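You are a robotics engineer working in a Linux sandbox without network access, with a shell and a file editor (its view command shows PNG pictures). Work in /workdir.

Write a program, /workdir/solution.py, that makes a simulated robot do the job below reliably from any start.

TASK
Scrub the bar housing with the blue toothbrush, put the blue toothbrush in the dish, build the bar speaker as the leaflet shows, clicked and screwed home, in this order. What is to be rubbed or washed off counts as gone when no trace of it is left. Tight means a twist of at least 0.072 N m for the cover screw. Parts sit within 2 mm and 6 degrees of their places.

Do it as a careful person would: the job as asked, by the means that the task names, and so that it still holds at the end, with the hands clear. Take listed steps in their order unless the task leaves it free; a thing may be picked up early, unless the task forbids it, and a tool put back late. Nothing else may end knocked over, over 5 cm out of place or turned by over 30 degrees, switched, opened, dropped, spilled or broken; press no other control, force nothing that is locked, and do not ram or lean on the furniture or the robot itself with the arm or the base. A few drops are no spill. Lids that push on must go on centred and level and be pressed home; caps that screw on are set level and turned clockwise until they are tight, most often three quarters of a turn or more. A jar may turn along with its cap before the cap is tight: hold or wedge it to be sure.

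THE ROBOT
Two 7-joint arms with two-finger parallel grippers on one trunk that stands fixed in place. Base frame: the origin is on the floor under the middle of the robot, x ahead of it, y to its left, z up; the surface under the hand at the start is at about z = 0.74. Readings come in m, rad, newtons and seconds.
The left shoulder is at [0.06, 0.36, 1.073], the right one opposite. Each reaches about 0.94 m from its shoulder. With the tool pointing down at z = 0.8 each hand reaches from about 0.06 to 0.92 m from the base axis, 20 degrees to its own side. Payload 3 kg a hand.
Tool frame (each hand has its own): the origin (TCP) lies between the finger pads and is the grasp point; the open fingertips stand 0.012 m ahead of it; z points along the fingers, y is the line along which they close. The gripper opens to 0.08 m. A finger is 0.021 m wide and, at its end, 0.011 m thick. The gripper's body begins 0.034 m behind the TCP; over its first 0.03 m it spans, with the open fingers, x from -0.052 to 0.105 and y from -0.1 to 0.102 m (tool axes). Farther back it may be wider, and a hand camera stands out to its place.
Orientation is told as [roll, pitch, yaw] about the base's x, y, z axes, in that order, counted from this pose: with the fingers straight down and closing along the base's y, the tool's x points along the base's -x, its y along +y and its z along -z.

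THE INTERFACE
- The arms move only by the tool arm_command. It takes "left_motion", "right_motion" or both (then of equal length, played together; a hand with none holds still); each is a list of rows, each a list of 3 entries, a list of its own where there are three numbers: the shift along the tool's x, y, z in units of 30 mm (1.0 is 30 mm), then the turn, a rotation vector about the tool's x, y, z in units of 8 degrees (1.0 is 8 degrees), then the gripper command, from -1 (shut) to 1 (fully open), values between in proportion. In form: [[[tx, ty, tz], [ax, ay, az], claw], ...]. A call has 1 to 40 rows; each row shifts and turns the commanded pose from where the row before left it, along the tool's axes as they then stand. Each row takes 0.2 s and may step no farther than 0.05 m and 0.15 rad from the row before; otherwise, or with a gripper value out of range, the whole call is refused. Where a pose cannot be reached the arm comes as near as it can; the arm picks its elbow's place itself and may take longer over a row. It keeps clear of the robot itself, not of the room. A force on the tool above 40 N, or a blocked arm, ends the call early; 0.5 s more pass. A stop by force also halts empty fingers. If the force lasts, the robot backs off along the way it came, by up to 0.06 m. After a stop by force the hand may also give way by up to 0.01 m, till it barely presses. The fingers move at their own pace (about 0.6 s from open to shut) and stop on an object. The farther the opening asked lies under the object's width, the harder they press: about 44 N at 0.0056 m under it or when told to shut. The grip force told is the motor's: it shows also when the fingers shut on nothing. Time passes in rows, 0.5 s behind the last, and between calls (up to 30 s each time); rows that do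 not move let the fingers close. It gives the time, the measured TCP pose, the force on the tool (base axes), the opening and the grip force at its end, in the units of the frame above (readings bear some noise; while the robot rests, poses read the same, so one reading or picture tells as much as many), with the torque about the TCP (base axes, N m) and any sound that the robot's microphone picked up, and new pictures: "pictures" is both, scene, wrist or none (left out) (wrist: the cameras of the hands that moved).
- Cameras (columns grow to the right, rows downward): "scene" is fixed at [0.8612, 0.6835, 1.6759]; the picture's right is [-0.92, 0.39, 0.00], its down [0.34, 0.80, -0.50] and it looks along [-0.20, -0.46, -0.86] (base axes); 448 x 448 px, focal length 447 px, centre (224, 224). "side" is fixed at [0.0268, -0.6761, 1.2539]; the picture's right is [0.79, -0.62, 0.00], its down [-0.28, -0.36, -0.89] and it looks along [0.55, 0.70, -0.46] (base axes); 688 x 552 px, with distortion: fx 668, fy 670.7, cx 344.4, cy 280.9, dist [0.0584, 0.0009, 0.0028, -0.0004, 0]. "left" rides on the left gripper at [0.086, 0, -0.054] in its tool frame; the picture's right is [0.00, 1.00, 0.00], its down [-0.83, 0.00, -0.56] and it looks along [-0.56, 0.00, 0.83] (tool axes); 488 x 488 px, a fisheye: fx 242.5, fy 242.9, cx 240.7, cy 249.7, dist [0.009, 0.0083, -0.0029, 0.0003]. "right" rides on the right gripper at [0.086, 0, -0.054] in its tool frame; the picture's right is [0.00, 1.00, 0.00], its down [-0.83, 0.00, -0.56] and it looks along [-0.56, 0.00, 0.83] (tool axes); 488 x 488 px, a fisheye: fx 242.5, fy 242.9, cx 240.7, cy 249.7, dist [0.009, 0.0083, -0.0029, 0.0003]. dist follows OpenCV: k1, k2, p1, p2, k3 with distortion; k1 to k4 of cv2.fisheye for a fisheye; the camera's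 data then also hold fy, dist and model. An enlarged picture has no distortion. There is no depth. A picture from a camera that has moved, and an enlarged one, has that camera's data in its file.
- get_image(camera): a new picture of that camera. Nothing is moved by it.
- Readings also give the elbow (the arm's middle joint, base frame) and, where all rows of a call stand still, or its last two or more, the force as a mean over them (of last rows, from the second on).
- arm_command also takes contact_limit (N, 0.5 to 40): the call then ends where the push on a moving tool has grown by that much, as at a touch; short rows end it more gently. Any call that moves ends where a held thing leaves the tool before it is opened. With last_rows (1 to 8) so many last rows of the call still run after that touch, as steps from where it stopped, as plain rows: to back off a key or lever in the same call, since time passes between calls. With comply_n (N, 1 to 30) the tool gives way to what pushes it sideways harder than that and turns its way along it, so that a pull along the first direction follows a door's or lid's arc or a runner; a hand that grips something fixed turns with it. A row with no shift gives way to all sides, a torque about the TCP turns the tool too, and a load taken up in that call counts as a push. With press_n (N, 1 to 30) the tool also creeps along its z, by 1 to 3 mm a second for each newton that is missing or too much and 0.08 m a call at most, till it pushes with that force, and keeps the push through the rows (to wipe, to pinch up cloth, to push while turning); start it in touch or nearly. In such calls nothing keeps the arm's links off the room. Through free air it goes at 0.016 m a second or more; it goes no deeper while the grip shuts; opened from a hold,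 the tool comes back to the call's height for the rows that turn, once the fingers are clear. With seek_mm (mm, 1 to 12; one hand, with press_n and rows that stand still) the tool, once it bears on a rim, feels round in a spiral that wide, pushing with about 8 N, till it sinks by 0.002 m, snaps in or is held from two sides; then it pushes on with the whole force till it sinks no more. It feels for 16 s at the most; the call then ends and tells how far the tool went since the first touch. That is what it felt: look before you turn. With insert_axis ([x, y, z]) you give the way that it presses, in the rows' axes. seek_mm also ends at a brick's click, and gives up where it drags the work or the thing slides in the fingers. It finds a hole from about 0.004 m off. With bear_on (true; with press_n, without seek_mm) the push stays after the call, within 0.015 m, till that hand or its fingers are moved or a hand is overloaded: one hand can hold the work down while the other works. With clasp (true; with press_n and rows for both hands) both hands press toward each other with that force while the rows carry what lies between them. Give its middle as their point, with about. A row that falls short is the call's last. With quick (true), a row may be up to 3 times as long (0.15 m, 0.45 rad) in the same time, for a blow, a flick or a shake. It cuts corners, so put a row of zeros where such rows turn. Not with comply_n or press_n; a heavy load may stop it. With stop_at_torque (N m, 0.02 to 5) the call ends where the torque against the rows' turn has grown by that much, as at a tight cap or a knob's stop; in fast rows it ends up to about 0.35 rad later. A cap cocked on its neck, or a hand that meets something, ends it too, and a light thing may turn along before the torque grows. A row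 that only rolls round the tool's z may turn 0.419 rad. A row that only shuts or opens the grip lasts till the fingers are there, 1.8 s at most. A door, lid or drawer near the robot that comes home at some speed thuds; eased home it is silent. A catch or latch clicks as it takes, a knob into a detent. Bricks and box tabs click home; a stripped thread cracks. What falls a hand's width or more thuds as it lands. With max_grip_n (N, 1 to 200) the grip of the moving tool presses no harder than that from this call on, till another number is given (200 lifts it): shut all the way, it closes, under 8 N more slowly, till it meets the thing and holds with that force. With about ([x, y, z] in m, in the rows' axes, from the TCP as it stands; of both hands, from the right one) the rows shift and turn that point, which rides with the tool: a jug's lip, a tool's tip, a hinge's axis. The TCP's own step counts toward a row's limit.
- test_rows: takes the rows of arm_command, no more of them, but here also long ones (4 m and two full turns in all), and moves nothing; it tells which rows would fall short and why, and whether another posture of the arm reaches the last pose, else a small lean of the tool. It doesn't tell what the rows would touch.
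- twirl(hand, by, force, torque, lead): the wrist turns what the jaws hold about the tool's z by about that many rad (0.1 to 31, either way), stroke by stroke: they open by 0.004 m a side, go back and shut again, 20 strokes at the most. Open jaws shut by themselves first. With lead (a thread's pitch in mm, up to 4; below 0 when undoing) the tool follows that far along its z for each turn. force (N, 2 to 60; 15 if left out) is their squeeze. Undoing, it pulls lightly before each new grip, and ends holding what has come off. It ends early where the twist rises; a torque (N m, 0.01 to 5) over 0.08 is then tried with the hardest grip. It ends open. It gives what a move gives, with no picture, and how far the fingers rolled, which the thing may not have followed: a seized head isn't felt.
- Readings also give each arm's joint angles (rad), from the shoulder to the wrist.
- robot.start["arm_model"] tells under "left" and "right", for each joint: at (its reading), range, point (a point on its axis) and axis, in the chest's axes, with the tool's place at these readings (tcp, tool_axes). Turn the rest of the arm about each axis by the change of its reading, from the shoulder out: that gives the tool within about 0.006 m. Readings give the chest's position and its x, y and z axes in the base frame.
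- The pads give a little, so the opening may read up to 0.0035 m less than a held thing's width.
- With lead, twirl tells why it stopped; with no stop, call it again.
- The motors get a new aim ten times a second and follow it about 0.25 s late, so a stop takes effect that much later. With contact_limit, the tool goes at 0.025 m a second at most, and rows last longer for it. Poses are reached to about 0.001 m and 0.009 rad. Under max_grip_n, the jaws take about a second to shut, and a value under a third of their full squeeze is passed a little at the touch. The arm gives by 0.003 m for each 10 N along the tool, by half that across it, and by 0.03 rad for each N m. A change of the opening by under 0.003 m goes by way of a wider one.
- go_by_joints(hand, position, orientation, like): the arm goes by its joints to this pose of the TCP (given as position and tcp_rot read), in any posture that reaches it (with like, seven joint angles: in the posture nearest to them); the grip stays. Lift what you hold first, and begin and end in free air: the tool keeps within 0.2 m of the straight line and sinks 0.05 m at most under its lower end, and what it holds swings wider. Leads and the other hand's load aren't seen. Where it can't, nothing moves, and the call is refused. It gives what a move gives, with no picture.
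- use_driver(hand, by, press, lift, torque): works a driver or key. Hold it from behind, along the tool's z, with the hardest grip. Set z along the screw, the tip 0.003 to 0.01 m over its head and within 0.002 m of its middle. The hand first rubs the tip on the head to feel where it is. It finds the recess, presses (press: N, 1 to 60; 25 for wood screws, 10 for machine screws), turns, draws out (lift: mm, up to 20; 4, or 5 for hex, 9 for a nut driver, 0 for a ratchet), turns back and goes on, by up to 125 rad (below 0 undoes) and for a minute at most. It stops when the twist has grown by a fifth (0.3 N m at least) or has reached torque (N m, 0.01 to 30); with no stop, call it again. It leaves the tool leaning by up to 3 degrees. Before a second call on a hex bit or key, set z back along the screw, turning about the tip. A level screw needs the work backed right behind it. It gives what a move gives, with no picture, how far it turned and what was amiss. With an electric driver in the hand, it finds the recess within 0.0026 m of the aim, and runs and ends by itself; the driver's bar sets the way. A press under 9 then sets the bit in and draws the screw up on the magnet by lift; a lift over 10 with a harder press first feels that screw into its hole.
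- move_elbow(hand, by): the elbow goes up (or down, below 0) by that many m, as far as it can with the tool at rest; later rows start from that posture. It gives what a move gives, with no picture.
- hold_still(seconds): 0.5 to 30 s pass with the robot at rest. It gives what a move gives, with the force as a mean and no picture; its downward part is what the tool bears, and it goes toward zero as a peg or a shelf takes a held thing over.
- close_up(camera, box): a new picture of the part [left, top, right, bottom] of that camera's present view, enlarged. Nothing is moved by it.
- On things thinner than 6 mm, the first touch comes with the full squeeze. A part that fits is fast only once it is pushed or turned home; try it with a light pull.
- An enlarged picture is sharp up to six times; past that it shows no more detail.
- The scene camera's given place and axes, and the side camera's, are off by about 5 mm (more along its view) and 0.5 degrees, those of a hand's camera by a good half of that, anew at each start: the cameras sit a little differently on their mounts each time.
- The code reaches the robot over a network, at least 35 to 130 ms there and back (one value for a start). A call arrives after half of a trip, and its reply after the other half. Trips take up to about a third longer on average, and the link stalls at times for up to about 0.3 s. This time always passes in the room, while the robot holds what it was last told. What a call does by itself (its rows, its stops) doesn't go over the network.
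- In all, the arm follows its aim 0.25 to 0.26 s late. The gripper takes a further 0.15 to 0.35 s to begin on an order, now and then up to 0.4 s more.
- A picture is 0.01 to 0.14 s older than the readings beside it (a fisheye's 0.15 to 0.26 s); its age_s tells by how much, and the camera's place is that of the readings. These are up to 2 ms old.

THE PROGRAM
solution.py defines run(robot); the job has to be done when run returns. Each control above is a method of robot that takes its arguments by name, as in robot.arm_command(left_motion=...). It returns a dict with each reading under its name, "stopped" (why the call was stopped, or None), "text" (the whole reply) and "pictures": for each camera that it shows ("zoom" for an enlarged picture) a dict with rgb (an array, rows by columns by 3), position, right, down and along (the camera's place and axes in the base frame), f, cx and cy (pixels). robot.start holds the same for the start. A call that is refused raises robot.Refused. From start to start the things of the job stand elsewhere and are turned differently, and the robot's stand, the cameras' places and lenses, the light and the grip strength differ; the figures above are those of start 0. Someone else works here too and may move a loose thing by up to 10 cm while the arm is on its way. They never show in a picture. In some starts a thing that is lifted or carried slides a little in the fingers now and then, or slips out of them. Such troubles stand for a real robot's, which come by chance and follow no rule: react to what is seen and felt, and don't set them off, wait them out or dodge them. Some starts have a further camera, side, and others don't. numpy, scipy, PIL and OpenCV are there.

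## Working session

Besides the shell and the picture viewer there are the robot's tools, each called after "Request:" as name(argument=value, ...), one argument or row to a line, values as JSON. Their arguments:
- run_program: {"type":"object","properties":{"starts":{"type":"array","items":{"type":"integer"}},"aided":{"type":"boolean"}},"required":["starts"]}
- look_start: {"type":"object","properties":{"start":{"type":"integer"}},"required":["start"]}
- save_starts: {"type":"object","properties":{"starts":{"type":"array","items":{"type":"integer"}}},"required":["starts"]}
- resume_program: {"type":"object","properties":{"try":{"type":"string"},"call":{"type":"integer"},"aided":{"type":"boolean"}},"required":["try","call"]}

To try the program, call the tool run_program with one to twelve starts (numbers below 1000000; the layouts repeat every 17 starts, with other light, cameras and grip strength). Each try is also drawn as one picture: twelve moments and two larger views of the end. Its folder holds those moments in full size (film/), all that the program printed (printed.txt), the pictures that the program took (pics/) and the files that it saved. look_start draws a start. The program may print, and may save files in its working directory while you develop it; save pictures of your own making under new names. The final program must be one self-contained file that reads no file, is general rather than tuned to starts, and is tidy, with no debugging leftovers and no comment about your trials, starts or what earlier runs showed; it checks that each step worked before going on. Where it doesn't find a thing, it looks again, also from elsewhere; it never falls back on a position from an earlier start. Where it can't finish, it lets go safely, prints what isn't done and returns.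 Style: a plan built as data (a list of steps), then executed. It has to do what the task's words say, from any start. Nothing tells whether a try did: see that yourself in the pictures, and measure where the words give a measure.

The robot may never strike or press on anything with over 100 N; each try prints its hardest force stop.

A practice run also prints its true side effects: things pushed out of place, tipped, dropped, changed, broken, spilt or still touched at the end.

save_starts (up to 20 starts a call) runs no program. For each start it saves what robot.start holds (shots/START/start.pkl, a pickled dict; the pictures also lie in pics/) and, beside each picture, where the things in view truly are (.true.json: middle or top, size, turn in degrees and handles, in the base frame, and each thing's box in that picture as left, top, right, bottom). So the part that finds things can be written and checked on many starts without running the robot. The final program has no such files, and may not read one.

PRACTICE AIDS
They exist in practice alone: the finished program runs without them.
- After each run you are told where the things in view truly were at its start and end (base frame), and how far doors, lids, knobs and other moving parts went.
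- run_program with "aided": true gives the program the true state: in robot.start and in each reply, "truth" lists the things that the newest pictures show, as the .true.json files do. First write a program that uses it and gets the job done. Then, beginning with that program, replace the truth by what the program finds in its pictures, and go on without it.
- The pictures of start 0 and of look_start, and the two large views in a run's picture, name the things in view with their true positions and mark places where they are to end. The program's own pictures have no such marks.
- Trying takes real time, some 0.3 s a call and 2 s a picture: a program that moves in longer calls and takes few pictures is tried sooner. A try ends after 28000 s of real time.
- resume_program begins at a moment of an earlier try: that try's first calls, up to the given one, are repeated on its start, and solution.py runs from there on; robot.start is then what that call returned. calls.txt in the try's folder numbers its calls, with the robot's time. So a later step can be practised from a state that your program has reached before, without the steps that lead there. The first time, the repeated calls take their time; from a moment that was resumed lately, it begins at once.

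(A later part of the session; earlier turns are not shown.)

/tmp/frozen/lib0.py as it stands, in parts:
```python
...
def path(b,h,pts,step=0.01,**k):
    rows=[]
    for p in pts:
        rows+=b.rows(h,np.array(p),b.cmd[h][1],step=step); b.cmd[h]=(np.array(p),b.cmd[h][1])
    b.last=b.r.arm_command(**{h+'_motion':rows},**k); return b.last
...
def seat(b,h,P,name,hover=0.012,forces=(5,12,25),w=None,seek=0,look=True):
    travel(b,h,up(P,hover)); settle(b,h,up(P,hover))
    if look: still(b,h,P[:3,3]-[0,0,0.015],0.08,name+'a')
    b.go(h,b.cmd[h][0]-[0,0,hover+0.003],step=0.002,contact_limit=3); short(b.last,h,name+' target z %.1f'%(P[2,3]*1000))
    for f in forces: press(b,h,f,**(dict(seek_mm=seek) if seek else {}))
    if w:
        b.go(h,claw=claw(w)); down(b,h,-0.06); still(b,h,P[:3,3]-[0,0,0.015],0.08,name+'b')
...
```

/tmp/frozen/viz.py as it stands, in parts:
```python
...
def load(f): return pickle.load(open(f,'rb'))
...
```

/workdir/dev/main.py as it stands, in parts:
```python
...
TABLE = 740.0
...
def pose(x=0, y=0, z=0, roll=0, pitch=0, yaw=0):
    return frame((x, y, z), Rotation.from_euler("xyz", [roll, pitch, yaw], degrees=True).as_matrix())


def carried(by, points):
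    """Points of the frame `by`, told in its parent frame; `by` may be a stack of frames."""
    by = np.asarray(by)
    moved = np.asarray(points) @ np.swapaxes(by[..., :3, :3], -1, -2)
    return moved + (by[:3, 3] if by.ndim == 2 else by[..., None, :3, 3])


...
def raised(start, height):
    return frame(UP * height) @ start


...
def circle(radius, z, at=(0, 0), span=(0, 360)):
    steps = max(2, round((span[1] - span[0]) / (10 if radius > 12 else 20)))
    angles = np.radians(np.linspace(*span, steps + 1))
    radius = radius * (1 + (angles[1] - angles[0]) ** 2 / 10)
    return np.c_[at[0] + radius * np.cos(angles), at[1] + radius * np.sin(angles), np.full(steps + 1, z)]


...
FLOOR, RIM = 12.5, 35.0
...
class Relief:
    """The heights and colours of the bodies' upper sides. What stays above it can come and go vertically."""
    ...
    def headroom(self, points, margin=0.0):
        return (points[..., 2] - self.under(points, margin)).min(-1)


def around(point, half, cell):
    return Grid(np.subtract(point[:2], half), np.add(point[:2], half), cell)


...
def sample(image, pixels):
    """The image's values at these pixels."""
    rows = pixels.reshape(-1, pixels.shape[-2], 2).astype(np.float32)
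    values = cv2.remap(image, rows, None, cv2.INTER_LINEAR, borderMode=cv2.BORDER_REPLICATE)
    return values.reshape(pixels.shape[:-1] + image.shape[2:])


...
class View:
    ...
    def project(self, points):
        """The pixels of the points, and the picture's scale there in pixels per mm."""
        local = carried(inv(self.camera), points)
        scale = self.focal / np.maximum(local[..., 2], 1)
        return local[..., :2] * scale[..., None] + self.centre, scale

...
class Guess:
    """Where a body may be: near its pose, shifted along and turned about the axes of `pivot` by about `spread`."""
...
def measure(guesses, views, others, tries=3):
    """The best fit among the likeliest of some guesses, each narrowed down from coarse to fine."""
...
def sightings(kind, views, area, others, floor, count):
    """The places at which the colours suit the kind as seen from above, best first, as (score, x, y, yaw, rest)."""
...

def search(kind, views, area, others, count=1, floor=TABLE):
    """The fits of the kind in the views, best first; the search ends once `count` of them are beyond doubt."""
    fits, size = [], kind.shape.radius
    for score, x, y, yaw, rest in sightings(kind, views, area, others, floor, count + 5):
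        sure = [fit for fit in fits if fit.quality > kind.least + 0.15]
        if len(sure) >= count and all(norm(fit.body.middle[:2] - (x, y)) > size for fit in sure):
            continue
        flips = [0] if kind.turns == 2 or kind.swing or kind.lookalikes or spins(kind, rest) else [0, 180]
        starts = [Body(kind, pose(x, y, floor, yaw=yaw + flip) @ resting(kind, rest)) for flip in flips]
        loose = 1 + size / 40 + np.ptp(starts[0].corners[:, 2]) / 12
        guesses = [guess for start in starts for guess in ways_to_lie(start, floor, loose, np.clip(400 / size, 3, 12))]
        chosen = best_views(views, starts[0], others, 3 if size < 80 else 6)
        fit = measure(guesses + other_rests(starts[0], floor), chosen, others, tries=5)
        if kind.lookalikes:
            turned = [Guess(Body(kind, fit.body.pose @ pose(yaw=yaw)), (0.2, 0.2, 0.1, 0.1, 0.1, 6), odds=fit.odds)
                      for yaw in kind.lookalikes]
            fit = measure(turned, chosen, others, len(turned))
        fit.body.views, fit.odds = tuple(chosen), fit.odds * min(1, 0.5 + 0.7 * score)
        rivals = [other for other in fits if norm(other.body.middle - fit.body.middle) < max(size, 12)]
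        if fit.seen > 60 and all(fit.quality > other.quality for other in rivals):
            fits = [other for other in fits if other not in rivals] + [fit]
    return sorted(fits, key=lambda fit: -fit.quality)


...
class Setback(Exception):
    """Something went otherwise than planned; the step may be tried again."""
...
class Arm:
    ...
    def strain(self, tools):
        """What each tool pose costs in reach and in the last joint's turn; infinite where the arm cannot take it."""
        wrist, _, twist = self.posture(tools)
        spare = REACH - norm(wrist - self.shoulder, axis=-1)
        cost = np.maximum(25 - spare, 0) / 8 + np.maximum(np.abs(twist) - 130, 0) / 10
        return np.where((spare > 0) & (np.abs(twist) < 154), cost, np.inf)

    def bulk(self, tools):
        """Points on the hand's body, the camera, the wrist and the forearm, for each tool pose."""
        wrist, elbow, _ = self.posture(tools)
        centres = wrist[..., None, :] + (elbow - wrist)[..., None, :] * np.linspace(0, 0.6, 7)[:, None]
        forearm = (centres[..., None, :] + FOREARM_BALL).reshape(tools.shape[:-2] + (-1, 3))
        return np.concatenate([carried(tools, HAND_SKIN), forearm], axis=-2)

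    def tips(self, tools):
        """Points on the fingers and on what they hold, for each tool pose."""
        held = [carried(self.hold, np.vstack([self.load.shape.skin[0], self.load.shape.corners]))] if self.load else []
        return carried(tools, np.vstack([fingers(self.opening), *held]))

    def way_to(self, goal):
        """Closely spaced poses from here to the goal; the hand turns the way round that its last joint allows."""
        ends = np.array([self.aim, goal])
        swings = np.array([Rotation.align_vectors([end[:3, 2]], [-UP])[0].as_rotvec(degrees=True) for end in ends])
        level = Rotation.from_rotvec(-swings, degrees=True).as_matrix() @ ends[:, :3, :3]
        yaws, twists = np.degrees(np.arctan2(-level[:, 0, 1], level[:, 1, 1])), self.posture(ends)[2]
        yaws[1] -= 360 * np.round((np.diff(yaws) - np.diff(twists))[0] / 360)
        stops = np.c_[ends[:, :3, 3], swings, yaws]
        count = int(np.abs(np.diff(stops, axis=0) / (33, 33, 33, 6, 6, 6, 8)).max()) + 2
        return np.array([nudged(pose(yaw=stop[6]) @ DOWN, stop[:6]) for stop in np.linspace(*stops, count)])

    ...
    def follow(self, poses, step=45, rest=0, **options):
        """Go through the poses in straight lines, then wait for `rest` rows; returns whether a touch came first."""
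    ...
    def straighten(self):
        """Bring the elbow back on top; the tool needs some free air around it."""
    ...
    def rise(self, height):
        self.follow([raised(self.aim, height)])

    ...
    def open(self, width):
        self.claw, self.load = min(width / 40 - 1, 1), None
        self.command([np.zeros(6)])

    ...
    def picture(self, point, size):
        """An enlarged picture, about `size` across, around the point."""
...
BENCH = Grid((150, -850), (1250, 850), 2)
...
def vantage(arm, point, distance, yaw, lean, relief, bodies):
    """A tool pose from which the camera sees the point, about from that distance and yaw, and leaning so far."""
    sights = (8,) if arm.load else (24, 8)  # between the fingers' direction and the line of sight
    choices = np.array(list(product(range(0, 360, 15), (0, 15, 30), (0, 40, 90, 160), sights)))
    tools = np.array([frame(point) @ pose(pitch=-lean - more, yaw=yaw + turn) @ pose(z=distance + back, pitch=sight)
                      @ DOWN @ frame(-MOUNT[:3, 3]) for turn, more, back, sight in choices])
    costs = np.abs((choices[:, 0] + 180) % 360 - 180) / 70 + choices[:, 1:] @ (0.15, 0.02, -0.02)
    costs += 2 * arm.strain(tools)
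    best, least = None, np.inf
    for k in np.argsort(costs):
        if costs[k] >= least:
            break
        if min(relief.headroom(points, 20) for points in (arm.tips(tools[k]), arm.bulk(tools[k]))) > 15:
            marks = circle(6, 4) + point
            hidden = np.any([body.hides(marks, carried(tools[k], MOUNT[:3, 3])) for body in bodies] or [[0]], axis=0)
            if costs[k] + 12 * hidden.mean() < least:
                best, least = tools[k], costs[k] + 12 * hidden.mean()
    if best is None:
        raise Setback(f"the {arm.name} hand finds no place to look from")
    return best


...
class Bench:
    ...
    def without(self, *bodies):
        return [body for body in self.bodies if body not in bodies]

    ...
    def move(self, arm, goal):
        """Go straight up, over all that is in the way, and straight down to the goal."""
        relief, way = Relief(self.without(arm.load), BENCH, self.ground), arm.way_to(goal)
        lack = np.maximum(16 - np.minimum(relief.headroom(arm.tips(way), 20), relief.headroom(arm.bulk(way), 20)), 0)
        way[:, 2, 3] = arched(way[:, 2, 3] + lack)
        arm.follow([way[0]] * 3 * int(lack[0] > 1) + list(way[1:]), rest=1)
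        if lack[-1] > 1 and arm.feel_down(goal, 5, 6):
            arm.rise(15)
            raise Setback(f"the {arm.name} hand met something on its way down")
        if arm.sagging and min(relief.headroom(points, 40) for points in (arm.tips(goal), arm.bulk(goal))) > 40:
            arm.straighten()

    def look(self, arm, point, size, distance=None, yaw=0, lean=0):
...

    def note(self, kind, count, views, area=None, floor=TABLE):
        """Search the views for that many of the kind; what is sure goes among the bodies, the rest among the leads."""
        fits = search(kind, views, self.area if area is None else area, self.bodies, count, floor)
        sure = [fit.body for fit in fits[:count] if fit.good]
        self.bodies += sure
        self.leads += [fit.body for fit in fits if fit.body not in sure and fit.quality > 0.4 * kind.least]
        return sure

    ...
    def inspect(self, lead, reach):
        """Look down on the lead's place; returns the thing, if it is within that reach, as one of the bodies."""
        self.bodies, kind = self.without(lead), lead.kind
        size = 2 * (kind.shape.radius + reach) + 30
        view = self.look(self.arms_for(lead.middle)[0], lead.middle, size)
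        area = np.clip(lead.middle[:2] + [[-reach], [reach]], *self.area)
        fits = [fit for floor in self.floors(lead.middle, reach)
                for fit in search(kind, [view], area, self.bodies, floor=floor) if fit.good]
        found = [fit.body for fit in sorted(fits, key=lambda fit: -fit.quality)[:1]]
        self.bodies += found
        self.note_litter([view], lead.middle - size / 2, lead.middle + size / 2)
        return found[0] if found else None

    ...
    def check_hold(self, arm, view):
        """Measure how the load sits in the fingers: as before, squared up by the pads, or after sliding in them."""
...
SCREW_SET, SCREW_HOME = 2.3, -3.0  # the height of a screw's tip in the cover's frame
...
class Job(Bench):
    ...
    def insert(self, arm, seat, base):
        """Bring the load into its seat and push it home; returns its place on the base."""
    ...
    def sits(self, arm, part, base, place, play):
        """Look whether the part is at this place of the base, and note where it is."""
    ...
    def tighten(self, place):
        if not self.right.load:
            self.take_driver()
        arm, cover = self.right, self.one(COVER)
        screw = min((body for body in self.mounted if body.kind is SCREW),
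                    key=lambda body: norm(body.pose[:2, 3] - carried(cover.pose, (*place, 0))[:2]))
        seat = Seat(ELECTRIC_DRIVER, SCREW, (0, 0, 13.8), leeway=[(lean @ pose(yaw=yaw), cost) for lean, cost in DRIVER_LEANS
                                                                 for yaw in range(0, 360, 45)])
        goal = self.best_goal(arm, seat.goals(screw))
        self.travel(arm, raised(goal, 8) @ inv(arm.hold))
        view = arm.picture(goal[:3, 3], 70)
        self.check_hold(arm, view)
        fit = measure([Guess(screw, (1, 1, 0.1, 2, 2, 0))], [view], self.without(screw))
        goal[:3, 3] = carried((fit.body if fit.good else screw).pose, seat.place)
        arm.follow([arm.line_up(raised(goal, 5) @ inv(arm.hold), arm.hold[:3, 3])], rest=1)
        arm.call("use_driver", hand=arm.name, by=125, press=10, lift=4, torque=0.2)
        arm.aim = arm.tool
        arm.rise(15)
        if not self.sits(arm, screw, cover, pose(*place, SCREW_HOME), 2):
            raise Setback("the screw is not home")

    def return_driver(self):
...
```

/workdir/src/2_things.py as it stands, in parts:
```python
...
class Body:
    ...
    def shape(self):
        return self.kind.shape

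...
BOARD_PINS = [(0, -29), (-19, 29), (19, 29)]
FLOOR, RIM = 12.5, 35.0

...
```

View /tmp/a.png

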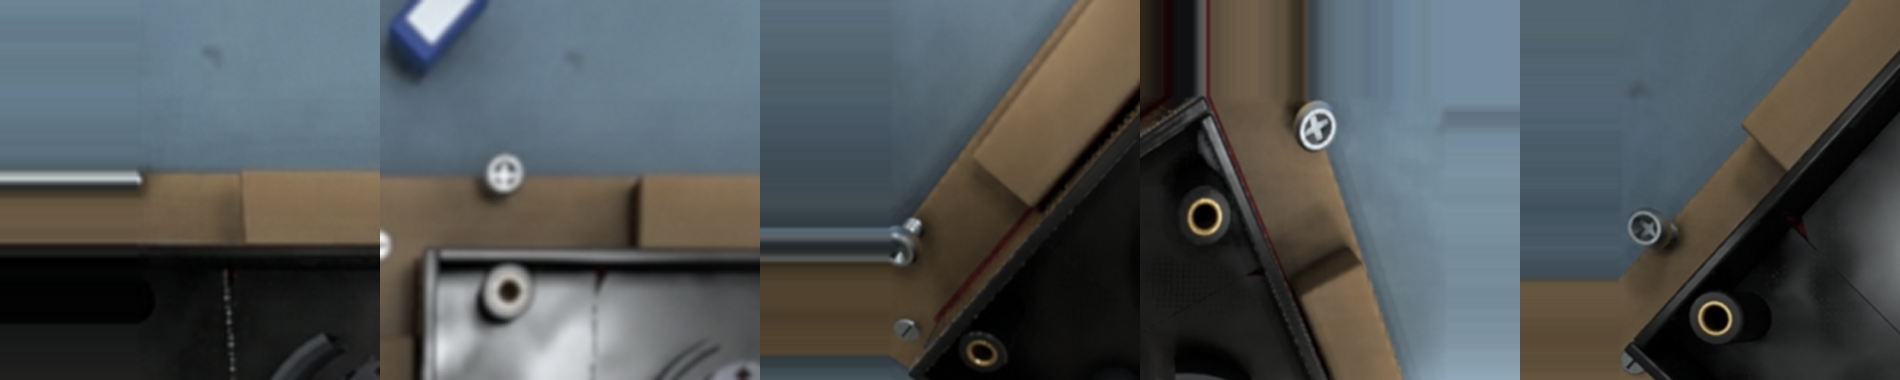

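```bash
cd /workdir; python3 - <<'E'
import sys; sys.path.insert(0,'dev'); from ed import sub
# search over several floors
sub('4','''def search(kind, views, area, others, count=1, floor=TABLE):
    """The fits of the kind in the views, best first; the search ends once `count` of them are beyond doubt."""
    fits, size = [], kind.shape.radius
    for score, x, y, yaw, rest in sightings(kind, views, area, others, floor, count + 5):
''','''def search(kind, views, area, others, count=1, floors=(TABLE,)):
    """The fits of the kind in the views, best first; the search ends once `count` of them are beyond doubt."""
    fits, size = [], kind.shape.radius
    places = [(*place, floor) for floor in floors for place in sightings(kind, views, area, others, floor, count + 5)]
    for score, x, y, yaw, rest, floor in sorted(places, key=lambda place: -place[0]):
''')
sub('7','''    def note(self, kind, count, views, area=None, floor=TABLE):
        """Search the views for that many of the kind; what is sure goes among the bodies, the rest among the leads."""
        fits = search(kind, views, self.area if area is None else area, self.bodies, count, floor)
''','''    def note(self, kind, count, views, area=None):
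        """Search the views for that many of the kind; what is sure goes among the bodies, the rest among the leads."""
        floors = (TABLE, TABLE + NEST_PLATE) if kind.shape.radius < 20 else (TABLE,)
        fits = search(kind, views, self.area if area is None else area, self.bodies, count, floors)
''')
sub('7','''        fits = [fit for floor in self.floors(lead.middle, reach)
                for fit in search(kind, [view], area, self.bodies, floor=floor) if fit.good]
        found = [fit.body for fit in sorted(fits, key=lambda fit: -fit.quality)[:1]]
''','''        fits = search(kind, [view], area, self.bodies, floors=self.floors(lead.middle, reach))
        found = [fit.body for fit in fits[:1] if fit.good]
''')
sub('2','FLOOR, RIM = 12.5, 35.0','NEST_PLATE, FLOOR, RIM = 7.2, 12.5, 35.0')
sub('7','''        relief, way = Relief(self.without(arm.load), BENCH, self.ground), arm.way_to(goal)
''','''        relief = Relief(self.without(arm.load), BENCH, self.ground)
        if arm.sagging:
            clear = raised(arm.aim, max(45 - arm.room(relief, arm.aim, 40), 0))
            if np.isfinite(arm.strain(clear)):
                arm.follow([clear])
                arm.straighten()
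        way = arm.way_to(goal)
''')
sub('7','''        lack = np.maximum(16 - np.minimum(relief.headroom(arm.tips(way), 20), relief.headroom(arm.bulk(way), 20)), 0)
''','''        lack = np.maximum(16 - arm.room(relief, way, 20), 0)
''')
sub('7','''        if arm.sagging and min(relief.headroom(points, 40) for points in (arm.tips(goal), arm.bulk(goal))) > 40:
''','''        if arm.sagging and arm.room(relief, goal, 40) > 40:
''')
sub('6','''        if min(relief.headroom(points, 20) for points in (arm.tips(tools[k]), arm.bulk(tools[k]))) > 15:
''','''        if arm.room(relief, tools[k], 20) > 15:
''')
sub('5','''    def way_to(self, goal):''','''    def room(self, relief, tools, margin):
        """How far the arm and its load could go down from each tool pose, with that margin to the sides."""
        return np.minimum(relief.headroom(self.tips(tools), margin), relief.headroom(self.bulk(tools), margin))

    def way_to(self, goal):''')
sub('8','''        view = arm.picture(goal[:3, 3], 70)
        self.check_hold(arm, view)
        fit = measure([Guess(screw, (1, 1, 0.1, 2, 2, 0))], [view], self.without(screw))
        goal[:3, 3] = carried((fit.body if fit.good else screw).pose, seat.place)
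''','''        views = [arm.picture(goal[:3, 3], 70), arm.picture(carried(arm.load.pose, (0, 0, 130)), 130)]
        fit = measure([Guess(arm.load, (2, 0.4, 2.5, 0.7, 2.5, 1), arm.tool @ pose(z=8))], views, [])
        if not fit.good:
            raise Setback("the electric driver does not sit in the fingers as it should")
        arm.load.pose, arm.hold = fit.body.pose, inv(arm.tool) @ fit.body.pose
        fit = measure([Guess(screw, (1, 1, 0.1, 2, 2, 0))], views[:1], self.without(screw))
        goal[:3, 3] = carried((fit.body if fit.good else screw).pose, seat.place)
''')
sub('8','''        arm.aim = arm.tool
        arm.rise(15)
        if not self.sits(arm, screw, cover, pose(*place, SCREW_HOME), 2):
            raise Setback("the screw is not home")
''','''        arm.aim, missed = arm.tool, "no recess" in arm.reading["text"]
        arm.rise(15)
        views = [self.look(arm, carried(screw.pose, seat.place), 70, 270, yaw, 35)
                 for yaw in 90 + np.sign(place[0]) * np.array([30, 120]) * ...]
''')
E
grep -n "sits\|use r" runs/050_start17/log.txt | tail -9 | cut -c1-330; python3 - <<'E'
import sys; sys.path.insert(0,'/workdir/dev')
from wrap import *
run='051_start24'; H=pose(515,70,TABLE)
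ims=[]
for n,c in ((20,(-1,-1)),(13,(-1,-1)),(14,(1,-1)),(17,(1,1)),(18,(1,1)),(17,(-1,1))):
    v=pickle.load(open('/workdir/runs/%s/v/v%03d.pkl'%(run,n),'rb')); g=around((58*c[0],210*c[1]),15,.1); P=carried(H,g.places(8))
    im=sample(v.rgb,v.project(P)[0]).astype(np.uint8).copy(); cv2.circle(im,(150,150),35,(255,0,0)); ims.append(im)
cv2.imwrite('/tmp/a.png',np.hstack(ims)[...,::-1])
E
```

```text
886: 807 1673 2533   sits True [-0.  -0.3 -0.3  0.1 -0.  -0. ] clicked False
911: 830 1745 2622    . use r 0 [ 473.2 -110.9  229.9] [ -0.7   0.1 104.9] F [ 0.2 -0.1 -4.8] o42.1 q4,-4,28  turned: 0.0 stopped: the bit climbs out: the screw is home, or wants a harder push
919: 837 1754 2641   sits True [ 0.1 -0.3 -0.3 -0.  -0.  -0. ] clicked False
929: 844 1793 2720    . use r 0 [475.2 249.3 231. ] [ -0.8   0.7 164.9] F [-0.9  0.1 -2.8] o41.7 q32,44,35  stopped: the force on the tool passed its limit at 40 N (the readings are from after the stop); the commanded pose is now the measured one turned: 0.0
937: 851 1802 2733   sits True [ 0.3 -0.2 -0.6 -0.  -0.1 -0. ] clicked False
947: 858 1844 2814    . use r 0 [ 548.6 -112.   230.8] [ -1.    0.6 119.4] F [-0.1 -0.1 -3.5] o41.7 q3,7,24  turned: 0.0 stopped: the bit climbs out: the screw is home, or wants a harder push
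955: 865 1854 2829   sits True [-0.1 -0.4 -0.4 -0.   0.   0. ] clicked False
965: 872 1890 2892    . use r 0 [552.8 248.5 231.1] [ -0.6   0.7 164.3] F [ 0.5 -0.1 -2.3] o41.8 q35,56,31  stopped: the force on the tool passed its limit at 40 N (the readings are from after the stop); the commanded pose is now the measured one turned: 0.0
973: 879 1902 2912   sits True [ 0.2 -0.6 -0.4  0.   0.  -0. ] clicked False
```

View /tmp/a.png

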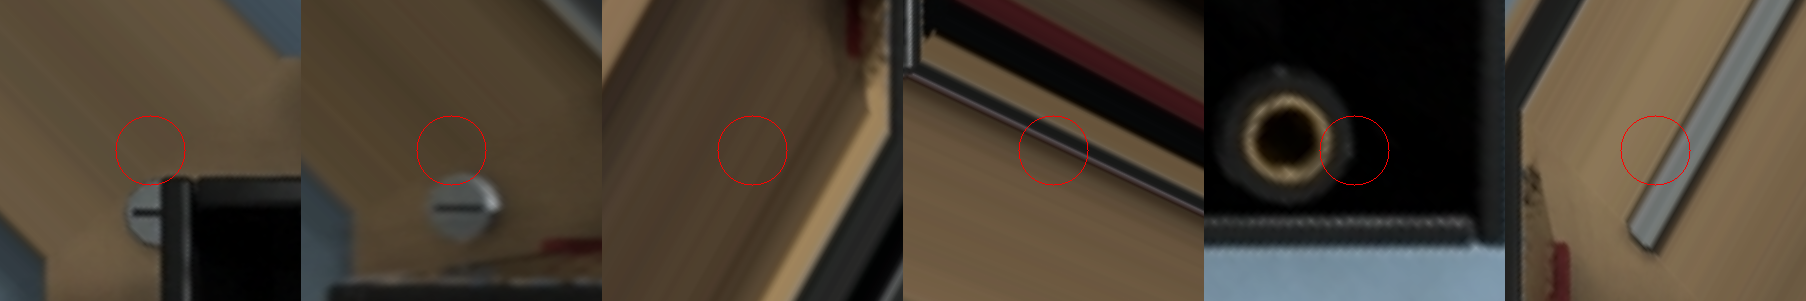

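```bash
cd /workdir; wc -l src/*; cat src/8_job.py
```

```text
   181 src/1_geometry.py
   203 src/2_things.py
    53 src/3_relief.py
   430 src/4_vision.py
   212 src/5_arms.py
   143 src/6_plans.py
   354 src/7_bench.py
   296 src/8_job.py
  1872 total
# ---------------------------------------------------------------------------------------------------------------------
# The job

BRISTLES = np.array([0, -92, 0])  # the foremost tips, in the brush's frame
BRUSH_SLOPE = 37
STROKE = 7
SCREW_SET, SCREW_HOME = 2.3, -3.0  # the height of a screw's tip in the cover's frame
DRIVER_LEANS = [(pose(), 0), *((pose(yaw=way) @ pose(roll=lean) @ pose(yaw=-way), 2 * lean)
                               for lean in (2, 4, 6) for way in range(0, 360, 45))]
IN_DISH = tuple((pose(x, y, 12 + z + 1.6 * slope, -slope, roll) @ pose(z=-12, yaw=turn),
                 (y - x) / 10 + abs(roll) / 8 + (z + 1.6 * slope) / 2 + turn / 90)
                for x, y, z, roll, slope, turn in product((0, -10, -19), (0, 13), (2, 7, 13, 20, 28, 36, 45, 55),
                                                          (12, 0, -12, -19, -26, -33, -40), (0, 8, 16), (0, 180)))


class Job(Bench):
    """The steps of the job. Each may be tried again after a setback, and goes on from the state that it finds."""

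    def __init__(self, robot):
        super().__init__(robot)
        self.at_work = None  # the thing that the present step has begun with
        self.unchecked = None  # the arm, the part and the place of an insertion that is yet to be looked at
        self.stain = None  # the points of the housing's floor that were dirty at first
        self.bouts = []  # the places that are yet to be rubbed
        self.driver_place = None  # in the tool block's frame

    def holding(self, kind, goals):
        """The arm that holds a thing of this kind, which is picked up first if need be."""
        for arm in (self.left, self.right):
            if arm.load and arm.load.kind is kind:
                return arm
        for _ in range(3):
            if not (self.at_work and self.at_work.views):
                self.at_work = self.find(kind, self.at_work)
            if arm := self.take(self.at_work, goals):
                return arm
            if not self.set_aside(self.at_work):
                print(f"neither hand can take the {kind.name} as it lies")
                self.unfit.append(self.at_work)
                self.at_work = None
        raise Setback(f"neither hand can bring the {kind.name} to its place")

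    def dirt(self, views, contrast):
        """The points of the housing's floor, in its frame, that are yellower than the rest by the contrast."""
        housing = self.one(HOUSING)
        grid = around((0, 0), (40, 170), 1)
        points = grid.places(FLOOR + 0.2)
        bare = Relief([Body(HOUSING, pose())], grid, 0).under(points, 3) < FLOOR + 1
        bare &= np.hypot(points[..., 0], np.abs(points[..., 1]) - 118) > 28
        placed, stained = carried(housing.pose, points[bare]), np.zeros(grid.size, np.uint8)
        for view in views:
            shown = view.shows(placed, self.bodies)
            if shown.sum() > 300:
                tint = sample(blurred(view.tint, 2), view.project(placed)[0][:, None])[:, 0]
                yellow = tint[:, 0] - tint[:, 1]
                stained[bare] |= shown & (yellow > np.quantile(yellow[shown], 0.4) + contrast)
        return points[cv2.morphologyEx(stained, cv2.MORPH_OPEN, grid.disc(2)) > 0]

    def brush_pose(self, x, y, slope=BRUSH_SLOPE):
        """The brush across the housing, head down, with its foremost bristles on this place of the floor."""
        return self.one(HOUSING).pose @ pose(x, y, FLOOR, slope, 0, 90) @ frame(-BRISTLES)

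    def note_touch(self, arm):
        """The bristles are on the floor: tell from that how far the brush has turned in the fingers."""
        holds = [pose(z=8, pitch=pitch) @ pose(z=-8) @ arm.hold for pitch in np.arange(-15, 15, 0.25)]
        arm.hold = min(holds, key=lambda hold: abs(carried(arm.tool @ hold, BRISTLES)[2] - TABLE - FLOOR))

    def rub(self, arm, x, y):
        """One bout of rubbing to and fro over this place of the floor. The brush gives way in the fingers, so it is
        held the flatter, as far as the housing's wall allows, the more it has turned."""
        flattest = np.clip(np.degrees(np.arctan2(RIM - FLOOR - 8, 45.4 + x - STROKE)), 25, BRUSH_SLOPE)
        goal = min((self.brush_pose(x, y, slope) for slope in np.linspace(flattest, BRUSH_SLOPE, 7)),
                   key=lambda goal: abs(slant(goal @ inv(arm.hold)) - 40))
        self.travel(arm, raised(goal, 30) @ inv(arm.hold))
        self.check_hold(arm, arm.picture(carried(arm.load.pose, (0, -20, 12)), 130))
        tool = arm.line_up(goal @ inv(arm.hold), carried(arm.hold, BRISTLES))
        if arm.feel_down(raised(tool, 10), 5):
            arm.rise(20)
            raise Setback("the bristles meet something above the floor")
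        arm.feel_down(raised(tool, -4), limit=2)
        along = STROKE * self.one(HOUSING).pose[:3, 0]
        arm.press(2, [frame(along * way) @ arm.aim for way in (1, -1) * 9 + (0,)], STROKE + 0.1, rest=0)
        self.note_touch(arm)
        arm.rise(20)

    def look_for_dirt(self, y, contrast):
        point = carried(self.one(HOUSING).pose, (0, y, FLOOR))
        views = [self.look(self.right, point, 150, 180, yaw, 25) for yaw in (60, -60)]
        self.refit(self.one(HOUSING), views)
        return self.dirt(views, contrast)

    def plan_bouts(self, dirt):
        """The places to rub: in each third of the floor's width that is dirty, twice on each of two tracks."""
        middle = np.median(self.stain[:, 1])
        tracks = np.clip(np.quantile(dirt[:, 1], (0.28, 0.28, 0.72, 0.72)), middle - 11, middle + 11)
        self.bouts = list(product(19 * np.unique(np.clip(np.round(dirt[:, 0] / 20), -1, 1)), tracks))

    def find_stain(self):
        self.stain = self.dirt(self.one(HOUSING).views, 0.15)
        if not len(self.stain):
            self.stain = np.vstack([self.look_for_dirt(y, 0.1) for y in (-70, 70)])
        if not len(self.stain):
            raise Setback("no dirt is to be seen in the housing")
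        self.plan_bouts(self.stain)

    def scrub(self):
        y = np.median(self.stain[:, 1])
        while self.bouts:
            self.rub(self.holding(BRUSH, Goals(self.brush_pose(0, y)[None], np.zeros(1))), *self.bouts[0])
            del self.bouts[0]
        dirt = self.look_for_dirt(y, 0.06)
        dirt = dirt[norm(dirt[:, None] - self.stain, axis=2).min(1) < 2]
        if len(dirt):
            self.plan_bouts(dirt)
            raise Setback("some dirt is left")

    def lay_in_dish(self):
        seat, dish = Seat(BRUSH, DISH, (0, 0, 4), leeway=IN_DISH), self.find(DISH)
        arm = self.holding(BRUSH, seat.goals(dish))
        brush = arm.load
        arm.feel_down(self.hover(arm, seat, dish) @ inv(arm.hold), 4, 2)
        self.let_go(arm)
        brush.pose, dish = dish.pose, self.find(DISH)
        grid = around(dish.middle, 130, 1)
        maps, _ = mosaic(dish.views, ["blue"], grid, TABLE + 12, [])
        within = (np.abs(carried(inv(dish.pose), grid.places())[..., :2]) < (31, 115)).all(-1)
        if (maps["blue"][within] > 0.5).sum() < 150:
            raise Setback("the toothbrush is not in the dish")

    def hover(self, arm, seat, base):
        """Hold the load just over its seat and measure both; returns the pose that it is to have."""
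        goal = inv(base.pose) @ self.best_goal(arm, seat.goals(base))
        tool = base.pose @ goal @ inv(arm.hold)
        self.travel(arm, raised(tool, self.lack(arm, tool, 6, 6)))
        view = arm.picture(arm.load.pose[:3, 3], np.clip(2 * arm.load.shape.radius + 50, 90, 150))
        if not self.check_hold(arm, view) and not self.veer:
            raise Setback(f"the {seat.kind.name} does not sit in the fingers as it should")
        if not self.refit(base, [view]) and base.kind is DISH:
            raise Setback("the dish is no longer where it was seen")
        return base.pose @ goal

    def insert(self, arm, seat, base):
        """Bring the load into its seat and push it home; returns its place on the base."""
        for _ in range(3):
            goal = self.hover(arm, seat, base)
            tool, arm.clicked = arm.line_up(goal @ inv(arm.hold), arm.hold[:3, 3]), False
            if not arm.feel_down(raised(tool, max(self.lack(arm, tool, 1.5, 2), 2)), 3):
                arm.feel_down(raised(tool, -3 - seat.drop))
            for effort in range(4):
                down = (arm.load.pose - goal)[2, 3] < seat.slack
                if arm.clicked or (down and not seat.clicks and (effort or not seat.push)):
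                    return inv(base.pose) @ raised(goal, -seat.drop)
                if not seat.push or effort == 3:
                    break
                arm.press(seat.push + 4 * effort * down, **({"seek_mm": 3} if effort and not down else {}))
            arm.ease()
            arm.rise(10)
        raise Setback(f"the {seat.kind.name} does not go home")

    def sits(self, arm, part, base, place, play):
        """Look whether the part is at this place of the base, and note where it is."""
        tilt, round_ = min(40 / part.shape.radius, 1), part.kind.turns == 24
        for turn in (0, 100):
            part.pose = base.pose @ place
            views = self.examine(arm, part, turn)
            self.refit(base, views)
            part.pose = base.pose @ place
            guesses = [Guess(part, (1.2, 1.2, 0.5, tilt, tilt, 0 if round_ else 1.5)),
                       Guess(part, (4, 4, 4, 6 * tilt, 6 * tilt, 0 if round_ else 5), odds=0.8)]
            fit = measure(guesses, views, self.without(part, arm.load))
            miss, high = change_between(part.pose, fit.body.pose), (fit.body.corners - part.corners)[:, 2].max()
            if fit.good:
                part.pose, part.views = fit.body.pose, tuple(views[::-1])
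                if norm(miss[:2]) < play and high < 1.8 and norm(miss[3:]) < 5.5:
                    return True
        return False

    def mount(self, seat):
        base = self.one(seat.base)
        if not self.unchecked:
            arm = self.holding(seat.kind, seat.goals(base))
            try:
                self.unchecked = arm, arm.load, self.insert(arm, seat, base)
            except Setback:
                if arm.load:
                    self.put_back(arm)
                raise
        arm, part, place = self.unchecked
        if arm.load:
            self.let_go(arm)
        seen, self.unchecked = self.sits(arm, part, base, place, seat.play), None
        if not (arm.clicked if seat.clicks else seen):
            raise Setback(f"the {seat.kind.name} does not sit in its place")
        self.mounted.append(part)

    def measure_housing(self):
        housing = self.one(HOUSING)
        if not self.refit(housing, self.examine(self.left, housing), (1.5, 1.5, 0, 0, 0, 0.5)):
            raise Setback("the housing is no longer where it was seen")

    def take_driver(self):
        tool, stand = self.one(ELECTRIC_DRIVER), self.one(TOOL_BLOCK)
        tool.views = [self.look(self.right, tool.pose[:3, 3] + UP * 150, 230, yaw=yaw, lean=30) for yaw in (-60, 30)]
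        self.refit(stand, tool.views, (2, 2, 0, 0, 0, 1))
        fit = measure([Guess(replace(tool, pose=stand.pose @ pose(0, 42, 6, yaw=yaw)), (0.7, 0.7, 0.5, 1.5, 1.5, 8),
                             stand.pose @ pose(0, 42, 6)) for yaw in (0, 90, 180, 270)], tool.views, self.without(tool))
        if not fit.good:
            raise Setback("the electric driver is not in its block")
        tool.pose = fit.body.pose
        self.driver_place = levelled(inv(stand.pose) @ tool.pose, UP)[:3, :3]
        if self.take(tool, Goals(tool.pose[None], np.zeros(1))) is not self.right:
            raise Setback("the right hand cannot take the electric driver")

    def tighten(self, place):
        if not self.right.load:
            self.take_driver()
        arm, cover = self.right, self.one(COVER)
        screw = min((body for body in self.mounted if body.kind is SCREW),
                    key=lambda body: norm(body.pose[:2, 3] - carried(cover.pose, (*place, 0))[:2]))
        seat = Seat(ELECTRIC_DRIVER, SCREW, (0, 0, 13.8), leeway=[(lean @ pose(yaw=yaw), cost) for lean, cost in DRIVER_LEANS
                                                                 for yaw in range(0, 360, 45)])
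        goal = self.best_goal(arm, seat.goals(screw))
        self.travel(arm, raised(goal, 8) @ inv(arm.hold))
        views = [arm.picture(goal[:3, 3], 70), arm.picture(carried(arm.load.pose, (0, 0, 130)), 130)]
        fit = measure([Guess(arm.load, (2, 0.4, 2.5, 0.7, 2.5, 1), arm.tool @ pose(z=8))], views, [])
        if not fit.good:
            raise Setback("the electric driver does not sit in the fingers as it should")
        arm.load.pose, arm.hold = fit.body.pose, inv(arm.tool) @ fit.body.pose
        fit = measure([Guess(screw, (1, 1, 0.1, 2, 2, 0))], views[:1], self.without(screw))
        goal[:3, 3] = carried((fit.body if fit.good else screw).pose, seat.place)
        arm.follow([arm.line_up(raised(goal, 5) @ inv(arm.hold), arm.hold[:3, 3])], rest=1)
        arm.call("use_driver", hand=arm.name, by=125, press=10, lift=4, torque=0.2)
        arm.aim, missed = arm.tool, "no recess" in arm.reading["text"]
        arm.rise(15)
        views = [self.look(arm, carried(screw.pose, seat.place), 70, 270, yaw, 35)
                 for yaw in 90 + np.sign(place[0]) * np.array([30, 120]) * ...]

    def return_driver(self):
        seat = Seat(ELECTRIC_DRIVER, TOOL_BLOCK, (0, 42, 6), slack=5, leeway=[(frame(axes=self.driver_place), 0)])
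        self.insert(self.right, seat, self.one(TOOL_BLOCK))
        self.let_go(self.right)

    def hands_clear(self):
        for arm in (self.left, self.right):
            if arm.load:
                self.put_back(arm)
            self.park(arm)


def mounting(kind, base, *places, **how):
    return [(f"fit the {kind.name}", Job.mount, Seat(kind, base, place, **how)) for place in places]


PLAN = [
    ("look around", Job.look_around),
    ("find the dirt", Job.find_stain),
    ("scrub the housing", Job.scrub),
    ("put the toothbrush in the dish", Job.lay_in_dish),
    *mounting(BATTERY, HOUSING, (0, 56, FLOOR)),
    *mounting(GASKET, HOUSING, (0, 118, FLOOR), (0, -118, FLOOR), push=0, drop=11.5, play=1.7),
    *mounting(BOARD, HOUSING, (0, 0, 25.6)),
    *mounting(DRIVER, HOUSING, (0, 118, 17.7), (0, -118, 17.7), play=1.7),
    *mounting(PLUG, BOARD, (11, -8, 3), push=12, clicks=True),
    *mounting(CLAMP, HOUSING, (0, 118, 30.8), (0, -118, 30.8), push=6, clicks=True),
    *mounting(TUBE, HOUSING, (0, 181, FLOOR), (0, -181, FLOOR), push=10),
    ("measure the housing", Job.measure_housing),
    *mounting(COVER, HOUSING, (0, 0, 31.1), push=6),
    *mounting(FOOT, COVER, (0, 181, 22.3), (0, -181, 22.3), push=10, clicks=True),
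    *mounting(SCREW, COVER, *((*place, SCREW_SET) for place in SCREW_PLACES), push=2),
    *(("tighten a cover screw", Job.tighten, place) for place in SCREW_PLACES),
    ("put the electric driver back", Job.return_driver),
    ("take the hands clear", Job.hands_clear),
]


def carry_out(job, name, action, *arguments):
    """Do one step of the plan, with further tries after setbacks; returns whether it is done."""
    job.at_work, job.unchecked, job.shunned = None, None, []
    for job.veer in (0, 60, -60, 120, -120, 30):
        job.unfit = []
        try:
            action(job, *arguments)
            return True
        except Setback as setback:
            print(f"{name}: {setback}")
    return False


def run(robot):
    job = Job(robot)
    for number, step in enumerate(PLAN):
        if not carry_out(job, *step):
            carry_out(job, *PLAN[-1])
            print("Not done:", "; ".join(name for name, *_ in PLAN[number:-1]))
            return
    print("The job is done.")
```

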